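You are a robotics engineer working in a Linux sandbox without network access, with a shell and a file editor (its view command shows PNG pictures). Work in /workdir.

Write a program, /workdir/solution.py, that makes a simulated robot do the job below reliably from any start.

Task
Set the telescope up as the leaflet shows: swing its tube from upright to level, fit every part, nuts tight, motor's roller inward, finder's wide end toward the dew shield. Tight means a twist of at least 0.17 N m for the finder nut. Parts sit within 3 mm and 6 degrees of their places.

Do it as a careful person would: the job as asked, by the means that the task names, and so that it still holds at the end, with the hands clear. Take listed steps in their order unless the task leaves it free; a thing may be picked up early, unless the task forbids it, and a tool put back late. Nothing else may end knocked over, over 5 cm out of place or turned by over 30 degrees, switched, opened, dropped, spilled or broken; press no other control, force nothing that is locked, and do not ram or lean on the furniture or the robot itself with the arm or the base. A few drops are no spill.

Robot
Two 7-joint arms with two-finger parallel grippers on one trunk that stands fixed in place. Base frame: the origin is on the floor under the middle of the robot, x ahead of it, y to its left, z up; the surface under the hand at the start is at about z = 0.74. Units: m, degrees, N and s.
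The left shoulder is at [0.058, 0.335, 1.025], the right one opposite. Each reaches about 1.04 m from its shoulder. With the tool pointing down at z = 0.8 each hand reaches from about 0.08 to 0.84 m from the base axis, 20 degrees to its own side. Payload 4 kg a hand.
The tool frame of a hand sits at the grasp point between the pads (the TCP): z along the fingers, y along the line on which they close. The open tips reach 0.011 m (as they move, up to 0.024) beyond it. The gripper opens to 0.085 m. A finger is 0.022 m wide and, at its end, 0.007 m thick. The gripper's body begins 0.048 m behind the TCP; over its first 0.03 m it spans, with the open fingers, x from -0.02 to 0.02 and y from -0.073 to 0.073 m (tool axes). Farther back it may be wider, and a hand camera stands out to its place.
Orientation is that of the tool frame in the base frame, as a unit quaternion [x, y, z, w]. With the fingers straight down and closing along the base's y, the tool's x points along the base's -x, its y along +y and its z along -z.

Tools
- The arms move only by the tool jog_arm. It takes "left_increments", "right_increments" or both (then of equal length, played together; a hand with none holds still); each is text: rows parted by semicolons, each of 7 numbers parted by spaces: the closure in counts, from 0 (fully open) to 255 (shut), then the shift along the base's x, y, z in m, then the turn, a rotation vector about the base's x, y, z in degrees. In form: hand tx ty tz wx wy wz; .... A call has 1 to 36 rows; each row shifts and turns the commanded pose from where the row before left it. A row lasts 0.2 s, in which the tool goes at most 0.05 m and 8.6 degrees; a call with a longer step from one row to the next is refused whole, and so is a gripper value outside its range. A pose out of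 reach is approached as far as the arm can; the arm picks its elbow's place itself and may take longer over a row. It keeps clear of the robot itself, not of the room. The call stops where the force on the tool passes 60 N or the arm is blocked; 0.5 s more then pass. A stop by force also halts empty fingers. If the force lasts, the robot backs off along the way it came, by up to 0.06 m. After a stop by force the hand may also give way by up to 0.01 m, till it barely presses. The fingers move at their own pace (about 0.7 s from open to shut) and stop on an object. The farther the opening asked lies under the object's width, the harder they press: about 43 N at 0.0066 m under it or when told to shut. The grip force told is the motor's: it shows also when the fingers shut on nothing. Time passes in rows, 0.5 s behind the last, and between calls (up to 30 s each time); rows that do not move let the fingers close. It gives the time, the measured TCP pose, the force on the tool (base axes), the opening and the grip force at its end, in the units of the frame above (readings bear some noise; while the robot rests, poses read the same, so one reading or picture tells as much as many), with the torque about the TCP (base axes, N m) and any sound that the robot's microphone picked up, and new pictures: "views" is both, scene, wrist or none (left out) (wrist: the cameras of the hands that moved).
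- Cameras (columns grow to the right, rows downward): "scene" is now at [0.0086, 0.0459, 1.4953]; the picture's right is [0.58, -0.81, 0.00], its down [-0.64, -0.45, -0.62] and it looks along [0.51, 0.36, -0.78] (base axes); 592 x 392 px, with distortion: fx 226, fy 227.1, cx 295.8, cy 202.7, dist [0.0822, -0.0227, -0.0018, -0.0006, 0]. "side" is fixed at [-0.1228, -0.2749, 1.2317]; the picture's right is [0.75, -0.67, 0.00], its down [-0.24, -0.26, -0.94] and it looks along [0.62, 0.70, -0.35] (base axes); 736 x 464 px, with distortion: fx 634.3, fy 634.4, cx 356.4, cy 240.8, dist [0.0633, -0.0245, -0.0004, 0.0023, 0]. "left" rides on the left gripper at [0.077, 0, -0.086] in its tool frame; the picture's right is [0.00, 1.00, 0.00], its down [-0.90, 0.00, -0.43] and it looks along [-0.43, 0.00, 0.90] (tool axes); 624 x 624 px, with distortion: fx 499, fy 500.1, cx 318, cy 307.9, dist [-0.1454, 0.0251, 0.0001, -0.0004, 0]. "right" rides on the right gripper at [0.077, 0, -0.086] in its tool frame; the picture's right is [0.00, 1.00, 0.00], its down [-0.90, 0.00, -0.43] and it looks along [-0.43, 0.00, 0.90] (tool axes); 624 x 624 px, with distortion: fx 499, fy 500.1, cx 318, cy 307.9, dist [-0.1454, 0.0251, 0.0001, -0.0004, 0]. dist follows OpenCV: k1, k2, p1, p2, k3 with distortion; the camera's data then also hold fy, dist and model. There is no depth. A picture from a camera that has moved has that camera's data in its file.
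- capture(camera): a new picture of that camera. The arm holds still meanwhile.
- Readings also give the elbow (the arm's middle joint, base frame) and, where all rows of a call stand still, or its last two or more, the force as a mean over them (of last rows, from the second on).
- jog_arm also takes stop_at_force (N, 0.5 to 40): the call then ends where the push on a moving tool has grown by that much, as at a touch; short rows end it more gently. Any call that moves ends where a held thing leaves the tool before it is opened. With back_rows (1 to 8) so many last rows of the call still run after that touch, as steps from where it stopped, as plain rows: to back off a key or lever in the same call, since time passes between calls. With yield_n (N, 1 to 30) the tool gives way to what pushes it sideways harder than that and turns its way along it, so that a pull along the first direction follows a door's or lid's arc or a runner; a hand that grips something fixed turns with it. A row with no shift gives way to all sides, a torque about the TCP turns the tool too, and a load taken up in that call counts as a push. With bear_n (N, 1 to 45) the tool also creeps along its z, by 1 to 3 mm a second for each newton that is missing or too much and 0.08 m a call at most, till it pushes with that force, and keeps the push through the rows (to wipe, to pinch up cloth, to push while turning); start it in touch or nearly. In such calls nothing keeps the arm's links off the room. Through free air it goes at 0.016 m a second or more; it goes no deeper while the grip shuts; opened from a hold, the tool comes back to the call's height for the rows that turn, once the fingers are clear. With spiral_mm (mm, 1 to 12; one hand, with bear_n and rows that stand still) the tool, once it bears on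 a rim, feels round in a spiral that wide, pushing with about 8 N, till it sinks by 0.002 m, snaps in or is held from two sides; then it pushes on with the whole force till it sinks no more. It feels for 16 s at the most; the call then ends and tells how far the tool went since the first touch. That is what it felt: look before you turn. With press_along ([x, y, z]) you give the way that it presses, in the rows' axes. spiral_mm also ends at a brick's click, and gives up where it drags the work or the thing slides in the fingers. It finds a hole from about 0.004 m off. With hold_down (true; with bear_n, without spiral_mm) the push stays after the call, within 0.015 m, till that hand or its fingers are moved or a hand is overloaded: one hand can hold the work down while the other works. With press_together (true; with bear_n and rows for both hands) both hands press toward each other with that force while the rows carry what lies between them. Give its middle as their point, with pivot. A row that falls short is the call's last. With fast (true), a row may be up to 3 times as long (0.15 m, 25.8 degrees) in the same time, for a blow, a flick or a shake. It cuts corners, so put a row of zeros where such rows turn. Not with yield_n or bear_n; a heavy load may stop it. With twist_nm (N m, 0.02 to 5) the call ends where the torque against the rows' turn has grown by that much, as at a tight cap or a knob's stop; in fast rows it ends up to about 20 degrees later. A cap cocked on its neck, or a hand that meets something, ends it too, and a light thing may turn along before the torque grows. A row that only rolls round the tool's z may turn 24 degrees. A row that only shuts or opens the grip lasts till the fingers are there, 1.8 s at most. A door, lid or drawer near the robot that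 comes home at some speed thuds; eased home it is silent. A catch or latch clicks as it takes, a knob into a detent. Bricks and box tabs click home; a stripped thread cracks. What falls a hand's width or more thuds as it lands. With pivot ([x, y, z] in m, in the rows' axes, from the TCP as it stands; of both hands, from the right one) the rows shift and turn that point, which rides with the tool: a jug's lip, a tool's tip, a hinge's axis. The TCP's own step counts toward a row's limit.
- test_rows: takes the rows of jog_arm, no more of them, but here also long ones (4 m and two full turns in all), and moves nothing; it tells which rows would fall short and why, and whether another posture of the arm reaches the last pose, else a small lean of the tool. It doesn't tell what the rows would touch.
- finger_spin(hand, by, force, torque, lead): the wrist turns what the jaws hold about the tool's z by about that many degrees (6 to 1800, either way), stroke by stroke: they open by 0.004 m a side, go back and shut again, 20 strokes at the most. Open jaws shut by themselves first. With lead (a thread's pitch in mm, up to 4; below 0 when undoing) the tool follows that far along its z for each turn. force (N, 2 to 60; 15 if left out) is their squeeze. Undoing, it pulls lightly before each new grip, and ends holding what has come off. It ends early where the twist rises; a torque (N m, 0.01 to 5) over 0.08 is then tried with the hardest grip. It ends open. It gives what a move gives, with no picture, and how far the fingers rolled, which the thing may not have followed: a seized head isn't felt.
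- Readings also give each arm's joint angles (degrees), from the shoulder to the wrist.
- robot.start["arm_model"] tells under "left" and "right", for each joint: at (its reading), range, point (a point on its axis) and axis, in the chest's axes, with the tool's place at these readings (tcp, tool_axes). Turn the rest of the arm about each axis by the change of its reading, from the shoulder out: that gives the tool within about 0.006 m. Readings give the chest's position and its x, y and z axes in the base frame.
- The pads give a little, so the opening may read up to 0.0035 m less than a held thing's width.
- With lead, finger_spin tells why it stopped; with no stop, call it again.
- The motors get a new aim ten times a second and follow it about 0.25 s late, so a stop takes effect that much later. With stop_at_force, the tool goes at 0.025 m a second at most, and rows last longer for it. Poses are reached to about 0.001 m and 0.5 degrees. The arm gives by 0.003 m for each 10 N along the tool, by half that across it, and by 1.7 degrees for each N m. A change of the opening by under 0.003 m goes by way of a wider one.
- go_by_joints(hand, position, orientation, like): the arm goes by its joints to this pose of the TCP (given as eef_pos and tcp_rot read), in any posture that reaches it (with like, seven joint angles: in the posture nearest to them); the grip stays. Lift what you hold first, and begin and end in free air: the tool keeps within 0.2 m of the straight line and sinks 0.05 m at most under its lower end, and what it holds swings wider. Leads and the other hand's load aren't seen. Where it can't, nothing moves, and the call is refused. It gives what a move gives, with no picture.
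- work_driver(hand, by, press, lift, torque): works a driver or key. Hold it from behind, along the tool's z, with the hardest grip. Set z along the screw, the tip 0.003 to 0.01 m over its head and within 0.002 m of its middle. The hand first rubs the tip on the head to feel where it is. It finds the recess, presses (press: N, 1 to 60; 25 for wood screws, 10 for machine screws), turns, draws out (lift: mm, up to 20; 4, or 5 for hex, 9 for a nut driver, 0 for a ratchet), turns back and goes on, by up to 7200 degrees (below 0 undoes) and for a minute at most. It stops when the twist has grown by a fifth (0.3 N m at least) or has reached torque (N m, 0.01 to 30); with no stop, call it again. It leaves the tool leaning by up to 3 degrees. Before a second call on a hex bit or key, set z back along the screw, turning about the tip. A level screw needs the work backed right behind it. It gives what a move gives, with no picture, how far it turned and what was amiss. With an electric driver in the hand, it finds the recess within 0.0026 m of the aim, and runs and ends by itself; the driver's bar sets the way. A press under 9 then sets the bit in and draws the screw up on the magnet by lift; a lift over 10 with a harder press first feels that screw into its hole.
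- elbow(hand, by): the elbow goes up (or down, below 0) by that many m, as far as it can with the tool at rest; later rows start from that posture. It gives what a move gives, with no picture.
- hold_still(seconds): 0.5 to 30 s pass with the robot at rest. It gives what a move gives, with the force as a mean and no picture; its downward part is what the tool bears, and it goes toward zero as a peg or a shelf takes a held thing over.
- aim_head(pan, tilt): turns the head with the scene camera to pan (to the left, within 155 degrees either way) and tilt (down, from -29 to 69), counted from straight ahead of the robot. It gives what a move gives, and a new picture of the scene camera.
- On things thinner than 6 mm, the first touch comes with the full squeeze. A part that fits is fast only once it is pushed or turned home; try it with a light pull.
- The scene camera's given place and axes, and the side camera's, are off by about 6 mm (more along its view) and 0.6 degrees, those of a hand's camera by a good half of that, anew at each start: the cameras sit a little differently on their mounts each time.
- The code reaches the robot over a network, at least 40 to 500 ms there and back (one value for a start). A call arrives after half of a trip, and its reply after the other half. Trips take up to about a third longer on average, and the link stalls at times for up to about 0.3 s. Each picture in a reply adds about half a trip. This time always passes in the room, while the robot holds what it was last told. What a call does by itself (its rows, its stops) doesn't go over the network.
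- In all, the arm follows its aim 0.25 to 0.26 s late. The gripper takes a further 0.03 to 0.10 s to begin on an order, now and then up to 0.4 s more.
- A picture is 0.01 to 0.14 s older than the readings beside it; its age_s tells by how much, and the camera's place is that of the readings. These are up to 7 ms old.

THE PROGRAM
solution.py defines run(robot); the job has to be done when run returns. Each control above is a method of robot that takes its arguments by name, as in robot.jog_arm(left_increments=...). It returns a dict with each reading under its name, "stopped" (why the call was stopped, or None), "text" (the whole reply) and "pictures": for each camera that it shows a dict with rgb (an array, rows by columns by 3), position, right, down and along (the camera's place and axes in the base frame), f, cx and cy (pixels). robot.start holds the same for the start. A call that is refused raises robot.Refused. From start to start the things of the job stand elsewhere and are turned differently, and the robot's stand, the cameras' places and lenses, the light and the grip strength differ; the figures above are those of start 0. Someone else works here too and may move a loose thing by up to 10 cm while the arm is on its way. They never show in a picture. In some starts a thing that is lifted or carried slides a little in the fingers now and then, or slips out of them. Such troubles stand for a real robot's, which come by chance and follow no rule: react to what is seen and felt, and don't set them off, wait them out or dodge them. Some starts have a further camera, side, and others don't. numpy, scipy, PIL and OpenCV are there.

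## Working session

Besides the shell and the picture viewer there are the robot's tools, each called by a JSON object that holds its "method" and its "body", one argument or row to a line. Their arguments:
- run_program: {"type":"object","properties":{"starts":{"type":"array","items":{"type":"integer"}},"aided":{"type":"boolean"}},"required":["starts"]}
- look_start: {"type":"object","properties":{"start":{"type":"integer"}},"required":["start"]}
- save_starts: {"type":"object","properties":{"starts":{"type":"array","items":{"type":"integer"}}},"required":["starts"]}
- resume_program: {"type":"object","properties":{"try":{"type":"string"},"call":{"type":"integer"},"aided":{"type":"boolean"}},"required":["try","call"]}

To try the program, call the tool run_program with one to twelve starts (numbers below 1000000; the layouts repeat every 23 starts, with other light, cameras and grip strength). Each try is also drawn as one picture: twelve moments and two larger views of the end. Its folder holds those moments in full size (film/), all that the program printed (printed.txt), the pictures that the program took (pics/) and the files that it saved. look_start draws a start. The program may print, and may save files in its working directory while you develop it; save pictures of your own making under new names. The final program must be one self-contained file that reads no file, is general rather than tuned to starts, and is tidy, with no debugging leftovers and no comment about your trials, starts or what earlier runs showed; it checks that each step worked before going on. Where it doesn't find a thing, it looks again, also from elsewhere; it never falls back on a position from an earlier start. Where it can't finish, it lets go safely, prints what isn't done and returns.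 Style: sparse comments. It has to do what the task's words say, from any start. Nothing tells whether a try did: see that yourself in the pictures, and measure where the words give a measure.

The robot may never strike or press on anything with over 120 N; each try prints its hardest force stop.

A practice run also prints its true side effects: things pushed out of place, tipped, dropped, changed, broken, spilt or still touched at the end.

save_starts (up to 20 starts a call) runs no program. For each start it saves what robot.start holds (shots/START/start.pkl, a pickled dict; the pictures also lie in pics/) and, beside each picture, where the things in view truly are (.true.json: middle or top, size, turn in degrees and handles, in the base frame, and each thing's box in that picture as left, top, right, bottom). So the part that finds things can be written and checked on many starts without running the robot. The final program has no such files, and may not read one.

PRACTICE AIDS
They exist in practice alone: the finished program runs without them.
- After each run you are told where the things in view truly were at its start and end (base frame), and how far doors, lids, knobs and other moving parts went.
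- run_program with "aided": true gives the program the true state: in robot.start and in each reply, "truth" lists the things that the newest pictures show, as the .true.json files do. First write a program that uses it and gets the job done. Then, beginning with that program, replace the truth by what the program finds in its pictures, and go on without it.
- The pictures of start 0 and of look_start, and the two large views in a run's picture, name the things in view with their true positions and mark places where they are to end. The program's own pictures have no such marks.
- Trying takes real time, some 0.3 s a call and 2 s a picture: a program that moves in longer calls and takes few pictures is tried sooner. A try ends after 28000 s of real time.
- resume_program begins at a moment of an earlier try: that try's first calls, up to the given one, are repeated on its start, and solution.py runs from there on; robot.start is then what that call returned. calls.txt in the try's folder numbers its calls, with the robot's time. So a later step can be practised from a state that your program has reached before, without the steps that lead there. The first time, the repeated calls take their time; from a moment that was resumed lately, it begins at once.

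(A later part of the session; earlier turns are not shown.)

View /tmp/a.png

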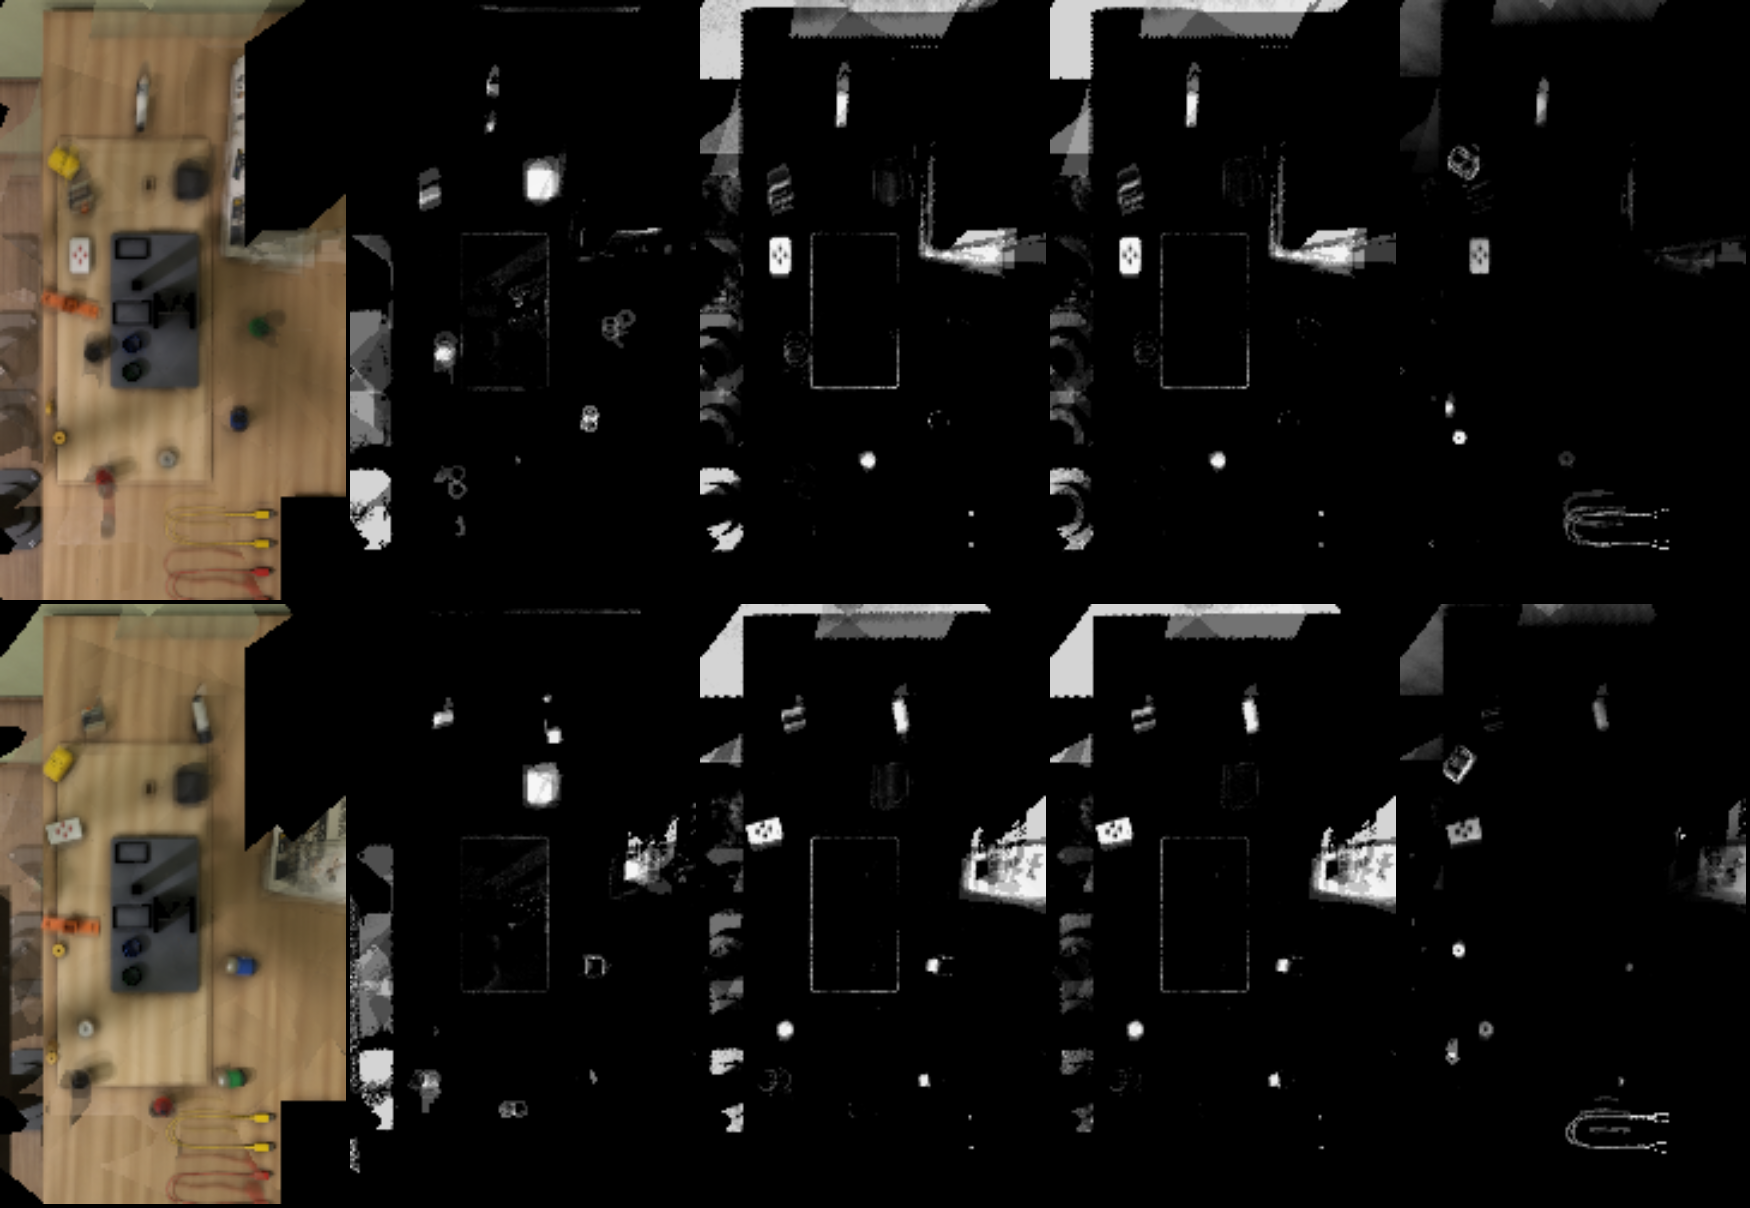

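```bash
cd /workdir && ls -la . src dev runs && wc -l src/*.py
```

```text
.:
total 92
drwxr-xr-x  8 agent agent  4096 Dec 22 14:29 .
drwxr-xr-x 22 root  root   4096 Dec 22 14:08 ..
drwxr-xr-x  2 agent agent  4096 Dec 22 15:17 dev
drwxr-xr-x  2 agent agent  4096 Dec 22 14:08 pics
drwxr-xr-x 21 agent agent  4096 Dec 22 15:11 runs
drwxr-xr-x 25 agent agent  4096 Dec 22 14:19 shots
-rw-r--r--  1 agent agent 56825 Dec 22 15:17 solution.py
drwxr-xr-x  2 agent agent  4096 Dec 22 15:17 src
drwxr-xr-x  3 agent agent  4096 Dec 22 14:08 start0

dev:
total 42736
drwxr-xr-x 2 agent agent     4096 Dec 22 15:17 .
drwxr-xr-x 8 agent agent     4096 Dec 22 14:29 ..
-rw-r--r-- 1 agent agent     1682 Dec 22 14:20 base0.py
-rw-r--r-- 1 agent agent      334 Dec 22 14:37 build.py
-rw-r--r-- 1 agent agent     4658 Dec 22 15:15 cal.pkl
-rw-r--r-- 1 agent agent     4751 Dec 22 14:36 calib.py
-rw-r--r-- 1 agent agent     1689 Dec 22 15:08 fake.py
-rw-r--r-- 1 agent agent     1116 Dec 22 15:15 feat.py
-rw-r--r-- 1 agent agent     1015 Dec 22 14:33 fit2.py
-rw-r--r-- 1 agent agent     2514 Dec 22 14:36 fit3.py
-rw-r--r-- 1 agent agent     3619 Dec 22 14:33 fit_parts.py
-rw-r--r-- 1 agent agent     2634 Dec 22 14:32 fit_stand.py
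-rw-r--r-- 1 agent agent     1825 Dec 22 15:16 gmm.py
-rw-r--r-- 1 agent agent     2502 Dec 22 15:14 label.py
-rw-r--r-- 1 agent agent     2585 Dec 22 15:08 lay.py
-rw-r--r-- 1 agent agent    56905 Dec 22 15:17 lib.py
-rw-r--r-- 1 agent agent     2167 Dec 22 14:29 meas.py
-rw-r--r-- 1 agent agent      967 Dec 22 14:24 mont.py
-rw-r--r-- 1 agent agent 43601413 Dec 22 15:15 pix.pkl
-rw-r--r-- 1 agent agent      805 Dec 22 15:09 run_survey.py
-rw-r--r-- 1 agent agent     1752 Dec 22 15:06 run_x.py
-rw-r--r-- 1 agent agent     1973 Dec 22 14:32 stand.pkl
-rw-r--r-- 1 agent agent     1953 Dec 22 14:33 stand2.pkl
-rw-r--r-- 1 agent agent     1063 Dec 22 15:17 t_find.py
-rw-r--r-- 1 agent agent      692 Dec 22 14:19 tab.py

runs:
total 84
drwxr-xr-x 21 agent agent 4096 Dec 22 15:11 .
drwxr-xr-x  8 agent agent 4096 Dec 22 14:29 ..
drwxr-xr-x  3 agent agent 4096 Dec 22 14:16 002_start1
drwxr-xr-x  4 agent agent 4096 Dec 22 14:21 004_start0
drwxr-xr-x  4 agent agent 4096 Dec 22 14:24 005_start0
drwxr-xr-x  4 agent agent 4096 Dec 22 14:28 006_start0
drwxr-xr-x  4 agent agent 4096 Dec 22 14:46 007_start0
drwxr-xr-x  4 agent agent 4096 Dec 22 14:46 007_start7
drwxr-xr-x  4 agent agent 4096 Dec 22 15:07 008_start0
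drwxr-xr-x  4 agent agent 4096 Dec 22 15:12 009_start1
drwxr-xr-x  4 agent agent 4096 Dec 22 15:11 009_start11
drwxr-xr-x  4 agent agent 4096 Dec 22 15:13 009_start14
drwxr-xr-x  4 agent agent 4096 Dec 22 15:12 009_start15
drwxr-xr-x  4 agent agent 4096 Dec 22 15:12 009_start17
drwxr-xr-x  4 agent agent 4096 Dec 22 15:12 009_start18
drwxr-xr-x  4 agent agent 4096 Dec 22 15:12 009_start19
drwxr-xr-x  4 agent agent 4096 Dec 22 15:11 009_start22
drwxr-xr-x  4 agent agent 4096 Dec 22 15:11 009_start3
drwxr-xr-x  4 agent agent 4096 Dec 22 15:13 009_start6
drwxr-xr-x  4 agent agent 4096 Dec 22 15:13 009_start8
drwxr-xr-x  4 agent agent 4096 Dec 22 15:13 009_start9

src:
total 76
drwxr-xr-x 2 agent agent  4096 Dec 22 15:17 .
drwxr-xr-x 8 agent agent  4096 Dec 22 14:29 ..
-rw-r--r-- 1 agent agent 10234 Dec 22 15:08 a_geom.py
-rw-r--r-- 1 agent agent  6661 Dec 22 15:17 b_model.py
-rw-r--r-- 1 agent agent  7699 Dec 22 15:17 c_view.py
-rw-r--r-- 1 agent agent  7255 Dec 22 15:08 e_arm.py
-rw-r--r-- 1 agent agent  6781 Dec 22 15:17 f_scene.py
-rw-r--r-- 1 agent agent  4274 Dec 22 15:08 g_plan.py
-rw-r--r-- 1 agent agent 10058 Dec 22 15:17 h_find.py
-rw-r--r-- 1 agent agent  3863 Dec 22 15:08 k_robot.py
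  245 src/a_geom.py
  104 src/b_model.py
  160 src/c_view.py
  159 src/e_arm.py
  138 src/f_scene.py
   86 src/g_plan.py
  179 src/h_find.py
   73 src/k_robot.py
 1144 total
```

```bash
cd /workdir && cat src/a_geom.py src/b_model.py
```

```text
"""Assembles the telescope in the leaflet's order with the left arm and its hand camera."""
import functools
import itertools

import cv2
import numpy as np
from scipy.spatial import ConvexHull
from scipy.spatial.transform import Rotation

MM = 1e-3
X, Y, Z = np.eye(3)


# ---------------------------------------------------------------- geometry

def unit(v):
    v = np.asarray(v, float)
    return v / (np.linalg.norm(v, axis=-1, keepdims=True) + 1e-12)


def turn(axis, degrees):
    return Rotation.from_rotvec(unit(axis) * np.radians(degrees)).as_matrix()


def rotvec(R):
    return Rotation.from_matrix(R[:3, :3]).as_rotvec()


def angle_between(a, b):
    return np.degrees(np.arccos(np.clip(unit(a) @ unit(b), -1, 1)))


def align(a, b):
    """The least rotation that takes direction a to direction b."""
    axis = np.cross(unit(a), unit(b))
    if np.linalg.norm(axis) < 1e-9:
        axis = np.cross(a, X if abs(unit(a)[0]) < 0.9 else Y)
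    return turn(axis, angle_between(a, b))


def frame(R=None, p=(0, 0, 0)):
    T = np.eye(4)
    if R is not None:
        T[:3, :3] = R
    T[:3, 3] = p
    return T


def shift(x, y, z):
    return frame(None, np.array([x, y, z]) * MM)


def inv(T):
    return frame(T[:3, :3].T, -T[:3, :3].T @ T[:3, 3])


def apply(T, P):
    return np.asarray(P) @ T[:3, :3].T + T[:3, 3]


def moved(T, d):
    return frame(T[:3, :3], T[:3, 3] + d)


def nudged(T, x):
    """T shifted by x[:3] and turned about its own origin by the rotation vector x[3:]."""
    return frame(Rotation.from_rotvec(x[3:]).as_matrix() @ T[:3, :3], T[:3, 3] + x[:3])


def difference(A, B):
    """The nudge that takes pose B to pose A."""
    return np.r_[A[:3, 3] - B[:3, 3], rotvec(A[:3, :3] @ B[:3, :3].T)]


def close(A, B, distance, degrees):
    gap = difference(A, B)
    return np.linalg.norm(gap[:3]) < distance and np.degrees(np.linalg.norm(gap[3:])) < degrees


class Hull:
    """A convex solid, given by its corners in mm."""

    def __init__(self, corners, paint, rounding=0.0):
        self.corners = np.array(corners, float) * MM
        self.paint, self.rounding = paint, rounding * MM
        planes = ConvexHull(self.corners).equations
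        planes = planes[~np.tril(np.abs(planes[:, None] - planes).max(2) < 1e-6, -1).any(1)]
        self.normals, self.offsets = planes[:, :3], -planes[:, 3]
        on = np.abs(self.corners @ self.normals.T - self.offsets) < 1e-7
        self.lines = [(*self.corners[[i, j]], *self.normals[on[i] & on[j]][:2])
                      for i, j in itertools.combinations(range(len(on)), 2) if (on[i] & on[j]).sum() >= 2]
        self.middle = self.corners.mean(0)
        self.reach = np.linalg.norm(self.corners - self.middle, axis=1).max()

    def distance(self, P):
        return (P @ self.normals.T - self.offsets).max(-1)

    def cast(self, eye, rays):
        slope = rays @ self.normals.T
        t = (self.offsets - self.normals @ eye) / np.where(np.abs(slope) < 1e-9, 1e-9, slope)
        entries = np.where(slope <= -1e-9, t, -np.inf)
        near, far = entries.max(1), np.where(slope > -1e-9, t, np.inf).min(1)
        return np.where((near < far) & (near > 0), near, np.inf), self.normals[entries.argmax(1)]

    def edges(self, eye, step):
        return np.vstack([line_samples(step, *line) for line in self.lines])

    def surface(self, step):
        spans = [np.linspace(a, b, 2 + int((b - a) / step / 1.5))
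                 for a, b in zip(self.corners.min(0), self.corners.max(0))]
        grid = np.stack(np.meshgrid(*spans), -1).reshape(-1, 3)
        skin = grid[np.abs(self.distance(grid) + step / 2) <= step / 2 + 1e-9]
        return np.vstack([self.corners, self.edges(None, step)[:, 0], skin])


class Ring:
    """A cylinder with an optional bore between two points, in mm."""

    def __init__(self, a, b, radius, paint, bore=0.0, rounding=0.0):
        a, b = np.array(a, float) * MM, np.array(b, float) * MM
        self.paint, self.radius, self.bore, self.rounding = paint, radius * MM, bore * MM, rounding * MM
        self.middle, self.half = (a + b) / 2, np.linalg.norm(b - a) / 2
        self.axes = align(Z, b - a)
        self.reach = np.hypot(self.half, self.radius)

    def distance(self, P):
        Q = (P - self.middle) @ self.axes
        r, z = np.hypot(Q[..., 0], Q[..., 1]) - self.radius, np.abs(Q[..., 2]) - self.half
        return np.hypot(np.maximum(r, 0), np.maximum(z, 0)) + np.minimum(np.maximum(r, z), 0)

    def cast(self, eye, rays):
        o, d = (eye - self.middle) @ self.axes, rays @ self.axes
        a, b = d[:, 0] ** 2 + d[:, 1] ** 2 + 1e-12, d[:, :2] @ o[:2]

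        def span(radius):
            root = b * b - a * (o[:2] @ o[:2] - radius ** 2)
            half = np.sqrt(np.maximum(root, 0))
            return np.where(root > 0, (-b - half) / a, np.inf), (-b + half) / a

        dz = np.where(np.abs(d[:, 2]) < 1e-9, 1e-9, d[:, 2])
        low, high = (-self.half - o[2]) / dz, (self.half - o[2]) / dz
        wall_in, wall_out = span(self.radius)
        cap = np.minimum(low, high)
        t, far = np.maximum(cap, wall_in), np.minimum(np.maximum(low, high), wall_out)
        side = np.where(wall_in > cap, 1.0, 0.0)
        if self.bore:
            bore_in, bore_out = span(self.bore)
            inside = (bore_in < t) & (t < bore_out)
            t, side = np.where(inside, bore_out, t), np.where(inside, -1.0, side)
        hit = (t < far) & (t > 0)
        radial = unit((o + d * np.where(hit, t, 0)[:, None]) * [1, 1, 0])
        normal = np.where(side[:, None] == 0, -np.sign(dz)[:, None] * Z, side[:, None] * radial)
        return np.where(hit, t, np.inf), normal @ self.axes.T

    def circle(self, radius, height, step, side=1):
        a = np.linspace(0, 2 * np.pi, max(12, int(2 * np.pi * radius / step)), endpoint=False)
        out = np.stack([np.cos(a), np.sin(a), 0 * a], 1)
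        samples = np.stack([radius * out + height * Z, np.cross(Z, out), side * out, 0 * out + np.sign(height) * Z], 1)
        return samples @ self.axes.T + np.outer([1, 0, 0, 0], self.middle)

    def edges(self, eye, step):
        found = [self.circle(r, h, step, side) for r, side in ((self.radius, 1), (self.bore, -1)) if r
                 for h in (-self.half, self.half)]
        o = (eye - self.middle) @ self.axes
        spread = np.arccos(min(1, self.radius / (np.hypot(o[0], o[1]) + 1e-9)))
        for a in np.arctan2(o[1], o[0]) + np.array([-spread, spread]) if spread else ():
            ends = [self.axes @ [self.radius * np.cos(a), self.radius * np.sin(a), h] + self.middle
                    for h in (-self.half, self.half)]
            found.append(line_samples(step, *ends, 0 * Z, 0 * Z))
        return np.vstack(found)

    def surface(self, step):
        heights = np.linspace(-self.half, self.half, 2 + int(2 * self.half / step))
        return np.vstack([self.circle(self.radius, h, step)[:, 0] for h in heights])


def line_samples(step, a, b, normal_1, normal_2):
    """Along an edge: point, tangent and the normals of the two faces that meet there."""
    n = max(1, int(np.linalg.norm(b - a) / step))
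    samples = np.tile([a, unit(b - a), normal_1, normal_2], (n, 1, 1))
    samples[:, 0] += np.outer((np.arange(n) + 0.5) / n, b - a)
    return samples


def box(xs, ys, zs, paint, rounding=0.0):
    return Hull(list(itertools.product(xs, ys, zs)), paint, rounding)


def block(sx, sy, zs, paint, x=0, y=0, rounding=0.0):
    return box((x - sx / 2, x + sx / 2), (y - sy / 2, y + sy / 2), zs, paint, rounding)


def disc(radius, zs, paint, x=0, y=0, bore=0.0, rounding=0.0):
    return Ring((x, y, zs[0]), (x, y, zs[1]), radius, paint, bore, rounding)


def fence(sx, sy, wall, zs, paint, x=0, y=0):
    """Four walls round an opening of sx by sy."""
    return ([block(wall, sy + 2 * wall, zs, paint, x + s * (sx + wall) / 2, y) for s in (-1, 1)]
            + [block(sx, wall, zs, paint, x, y + s * (sy + wall) / 2) for s in (-1, 1)])


class Shape:
    """A rigid union of solids."""

    def __init__(self, solids):
        self.solids = solids
        self.paints = np.array([s.paint for s in solids] + [''])
        self.points = np.vstack([s.surface(max(6 * MM, s.reach / 8)) for s in solids])
        self.middle = (self.points.min(0) + self.points.max(0)) / 2
        self.reach = np.linalg.norm(self.points - self.middle, axis=1).max()

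    def edges(self, eye, step):
        """Edge samples seen from the eye: sharp points, tangents and where the rounded edge shows."""
        found = [s.edges(eye, step) for s in self.solids]
        rounding = np.repeat([s.rounding for s in self.solids], [len(f) for f in found])[:, None]
        P, tangent, a, b = np.vstack(found).transpose(1, 0, 2)
        facing_a, facing_b = (a * (eye - P)).sum(1, keepdims=True), (b * (eye - P)).sum(1, keepdims=True)
        bulge = unit(np.where(facing_a * facing_b < 0, np.abs(facing_b) * a + np.abs(facing_a) * b, a + b))
        return P, tangent, P + rounding * (bulge - a - b)

    def cast(self, T, eye, rays):
        """Depth, solid index and normal of what each ray meets first."""
        eye, rays = apply(inv(T), eye), rays @ T[:3, :3]
        depth, index, normal = np.full(len(rays), np.inf), np.full(len(rays), -1), np.zeros_like(rays)
        for i, solid in enumerate(self.solids):
            to = solid.middle - eye
            near = np.flatnonzero(to @ to - np.maximum(rays @ to, 0) ** 2 < solid.reach ** 2)
            if len(near):
                t, n = solid.cast(eye, rays[near])
                first = t < depth[near]
                near = near[first]
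                depth[near], index[near], normal[near] = t[first], i, n[first]
        return depth, index, normal @ T[:3, :3].T

    def clearance(self, T, P, radii, cap):
        """The least gap between the shape at T and the balls at P, up to cap."""
        P = apply(inv(T), P)
        near = np.linalg.norm(P - self.middle, axis=1) - radii < self.reach + cap
        P, radii = P[near], radii[near]
        for solid in self.solids if len(P) else ():
            near = np.linalg.norm(P - solid.middle, axis=1) - radii < solid.reach + cap
            if near.any():
                cap = min(cap, (solid.distance(P[near]) - radii[near]).min())
        return cap


# ---------------------------------------------------------------- models, in mm

def finger_tip(width):
    """How far the finger tips reach beyond the TCP at this opening, in m."""
    return np.sqrt(0.0575 ** 2 - (width / 2 - 0.0057) ** 2) - 0.0332


def prism(half, outline, paint):
    return Hull([(x, y, z) for x in (-half, half) for y, z in outline], paint)


def rod_x(xs, radius, paint, z=0, bore=0.0, rounding=0.0):
    return Ring((xs[0], 0, z), (xs[1], 0, z), radius, paint, bore, rounding)


def rod_y(ys, radius, paint, rounding=0.0):
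    return Ring((0, ys[0], 0), (0, ys[1], 0), radius, paint, 0, rounding)


@functools.lru_cache(maxsize=None)
def hand_at(opening):
    """The fingers at an opening in whole mm, and balls that cover the whole hand and wrist."""
    w, t = opening / 2, finger_tip(opening * MM) / MM
    knuckle = (69 - 0.2 * (42.5 - w), -88 + 0.55 * (42.5 - w))
    pad = ((w, t), (w + 7, t), (w + 12, t - 22), (w + 12, t - 37.5), (w, t - 37.5))
    follower = ((w + 1, t - 37), (w + 14, t - 33), (w + 31, t - 47), (w + 31, t - 58), (w + 1, t - 52))
    links = ((w + 1, t - 43), (w + 12, t - 39), (w + 31, t - 52), knuckle, (30, -92), (6, -78))
    pads, others = [], [box((-20, 20), (-35, 35), (-97, -60), 'hand')]
    for s in (-1, 1):
        pads.append(prism(11, [(s * y, z) for y, z in pad], 'hand'))
        others += [prism(half, [(s * y, z) for y, z in side], 'hand') for half, side in ((14, follower), (19.5, links))]
    bulk = [box((63, 99), (-17, 17), (-111, -77), 'hand'), box((35, 70), (-8, 8), (-124, -98), 'hand'),
            box((35, 80), (-47, 47), (-163, -133), 'hand'), box((-55, -29), (-14, 14), (-118, -79), 'hand'),
            disc(38, (-135, -96), 'hand')]
    groups = [(np.vstack([s.surface(step * MM) for s in solids]), radius)
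              for solids, step, radius in ((pads, 5, 0), (others, 10, 2), (bulk, 12, 5))]
    groups.append((np.outer(np.arange(-150, -310, -15), Z) * MM, 47))
    return (Shape(pads + others), np.vstack([P for P, _ in groups]),
            np.concatenate([np.full(len(P), r * MM) for P, r in groups]))


def hand_shape(width):
    return hand_at(int(round(width / MM)))[0]


# The stand's frame: origin under the middle of its plate, x away from its front, y along the level tube to its rear.
BLUE_CUP, GREEN_CUP, KEYPAD_TRAY, BATTERY_TRAY, MOTOR_TRAY = (-48, -70), (-48, -128), (-47.6, -4.1), (-47.6, 128.4), (-38.3, 52.7)
PLATE, MOTOR_FLOOR, PIVOT = 16, 178.5, (40, 0, 200)
STAND = Shape(
    [block(180, 320, (0, PLATE), 'slate', rounding=2),
     disc(20, (PLATE, 42), 'blue', *BLUE_CUP, 16.7, 0.8), disc(20, (PLATE, 42), 'green', *GREEN_CUP, 16.7, 0.8),
     block(24, 24, (PLATE, 174), 'slate', *MOTOR_TRAY, 1.5), block(45.5, 49.6, (174, MOTOR_FLOOR), 'slate', *MOTOR_TRAY)]
    + fence(72, 42.5, 3, (PLATE, 23), 'black', *KEYPAD_TRAY) + fence(60, 35.6, 3, (PLATE, 26), 'black', *BATTERY_TRAY)
    + fence(39.5, 43.6, 3, (MOTOR_FLOOR, 186.3), 'slate', *MOTOR_TRAY)
    + [Hull([(x, s * y, z) for x in xs for s in (-1, 1) for y, z in ((40, PLATE), (19, 204), (9, 215))], 'slate')
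       for xs in ((-2, 6), (74, 82))])

# The tube's frame: origin at the pivot, with the stand's axes when the tube is level.
STUD, PEG, DIAGONAL, RAIL, PEG_FOOT, FLANGE, CELL_END = 48, -95, 145, 30, 28, -120, -160
TUBE = Shape(
    [rod_y((96, -115), 24, 'white'), rod_y((-115, FLANGE), 28.7, 'black', 1), rod_y((FLANGE, CELL_END), 25.2, 'black', 1.5),
     rod_x((-52, -46), 44.7, 'brass', rounding=1), rod_y((96, 103), 25, 'black'), rod_y((103, 127), 15.4, 'steel'),
     rod_x((-30, 30), 9, 'black', -15), block(23.4, 123.5, (20, RAIL), 'black', rounding=1),
     block(23.4, 25.6, (20, PEG_FOOT), 'black', 0, PEG, 1), disc(3.9, (PEG_FOOT, 56), 'steel', 0, PEG, rounding=1.5),
     disc(3, (RAIL, 49), 'steel', 0, STUD), disc(3, (RAIL, 49), 'steel', 0, -STUD),
     Hull([(x, y, z) for x in (-19, 19) for y, z in ((127, 21), (165, 21), (165, 11), (137, -18), (127, -18))], 'black'),
     disc(19.8, (21, 45), 'steel', 0, DIAGONAL, 16.3, 0.8)]
    + [rod_y((y - 7.6, y + 7.6), 26.2, 'black', 0.8) for y in (-STUD, 0, STUD)])

# The board under the stand with its cradle and socket, and the room, in the stand's first frame.
BOARD_TOP = 9
BOARD = Shape([block(320, 720, (-BOARD_TOP, 0), 'wood', -45, 0), block(40, 50, (0, 9), 'wood', 70, 265),
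               block(17, 27, (0, 12), 'wood', -40, 265)])
ROOM_THINGS = Shape([box((260, 550), (-1000, -385), (-BOARD_TOP, 90), 'wall'), box((320, 550), (-1000, -520), (0, 330), 'wall')])
ROOM = Shape([box((-600, 550), (-1000, 900), (-60, -BOARD_TOP), 'wood'), box((500, 550), (-1000, 900), (0, 900), 'wall'),
              box((290, 550), (-1000, 900), (580, 900), 'wall'), box((-900, 550), (720, 900), (-60, 900), 'wall')]
             + ROOM_THINGS.solids)
CLUTTER = Shape([box((-300, 550), (-1000, 900), (-60, 75), 'wood')])
TRUNK = Shape([disc(80, (700, 1450), 'hand'), disc(150, (1400, 1650), 'hand'), disc(70, (700, 1100), 'hand', 60, 330)])
LEAFLET = Shape([Hull([(x, y, z) for y in (-210, 210) for x, z in ((-96, 0), (-92, 0), (41, 265), (45, 265))], 'paper')])


def eyepiece(height, paint):
    return Shape([disc(15.85, (0, 22), 'steel', rounding=1), disc(18, (22, height - 6), paint, rounding=1.4),
                  disc(16.9, (height - 6, height), 'black', bore=11), disc(11, (height - 7, height - 5.8), 'glass')])


KEYPAD = Shape([block(70, 40, (0, 20), 'white', rounding=4.2)]
               + [disc(3.9, (20, 21), 'red', x, y) for x, y in ((13, 0), (-13, 0), (0, 11), (0, -11))])
BATTERY = Shape([block(58, 34, (0, 34), 'yellow', rounding=3.2)])
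MOTOR = Shape([block(22, 42, (0, 42), 'black', rounding=3.5), rod_x((19, 25), 2.5, 'steel', 21),
               rod_x((25, 33), 7, 'orange', 21, rounding=1)]
              + [block(8, 42, (0, 42), 'steel', x, rounding=3) for x in (-15, 15)])
DEW_SHIELD = Shape([rod_x((-30, 30), 29.3, 'black', bore=26, rounding=0.5)])
COUNTERWEIGHT = Shape([disc(16, (0, 22), 'steel', bore=4.4, rounding=0.6)])
BRACKET = Shape([block(122, 24, (0, 6), 'orange', rounding=0.6)] + fence(21, 11, 3, (6, 29), 'orange')
                + [disc(3.5, (5.8, 6.02), 'hole', s * STUD) for s in (-1, 1)])
NUT = Shape([disc(7.5, (0, 4), 'brass', bore=3), disc(12.5, (4, 14.5), 'brass', bore=3, rounding=0.5)])
FINDER = Shape([block(20, 10, (0, 24), 'black', rounding=1), rod_x((-40.3, 22), 10.2, 'white', 32, rounding=0.9),
                rod_x((22, 44.3), 13.2, 'black', 32, rounding=0.9), rod_x((-52.4, -40.3), 6.8, 'black', 32, rounding=0.9)])
BARLOW = Shape([disc(15.85, (0, 23), 'steel', rounding=1), disc(19.7, (23, 37), 'black'),
                disc(19.7, (37, 60), 'black', bore=16.2)])
```

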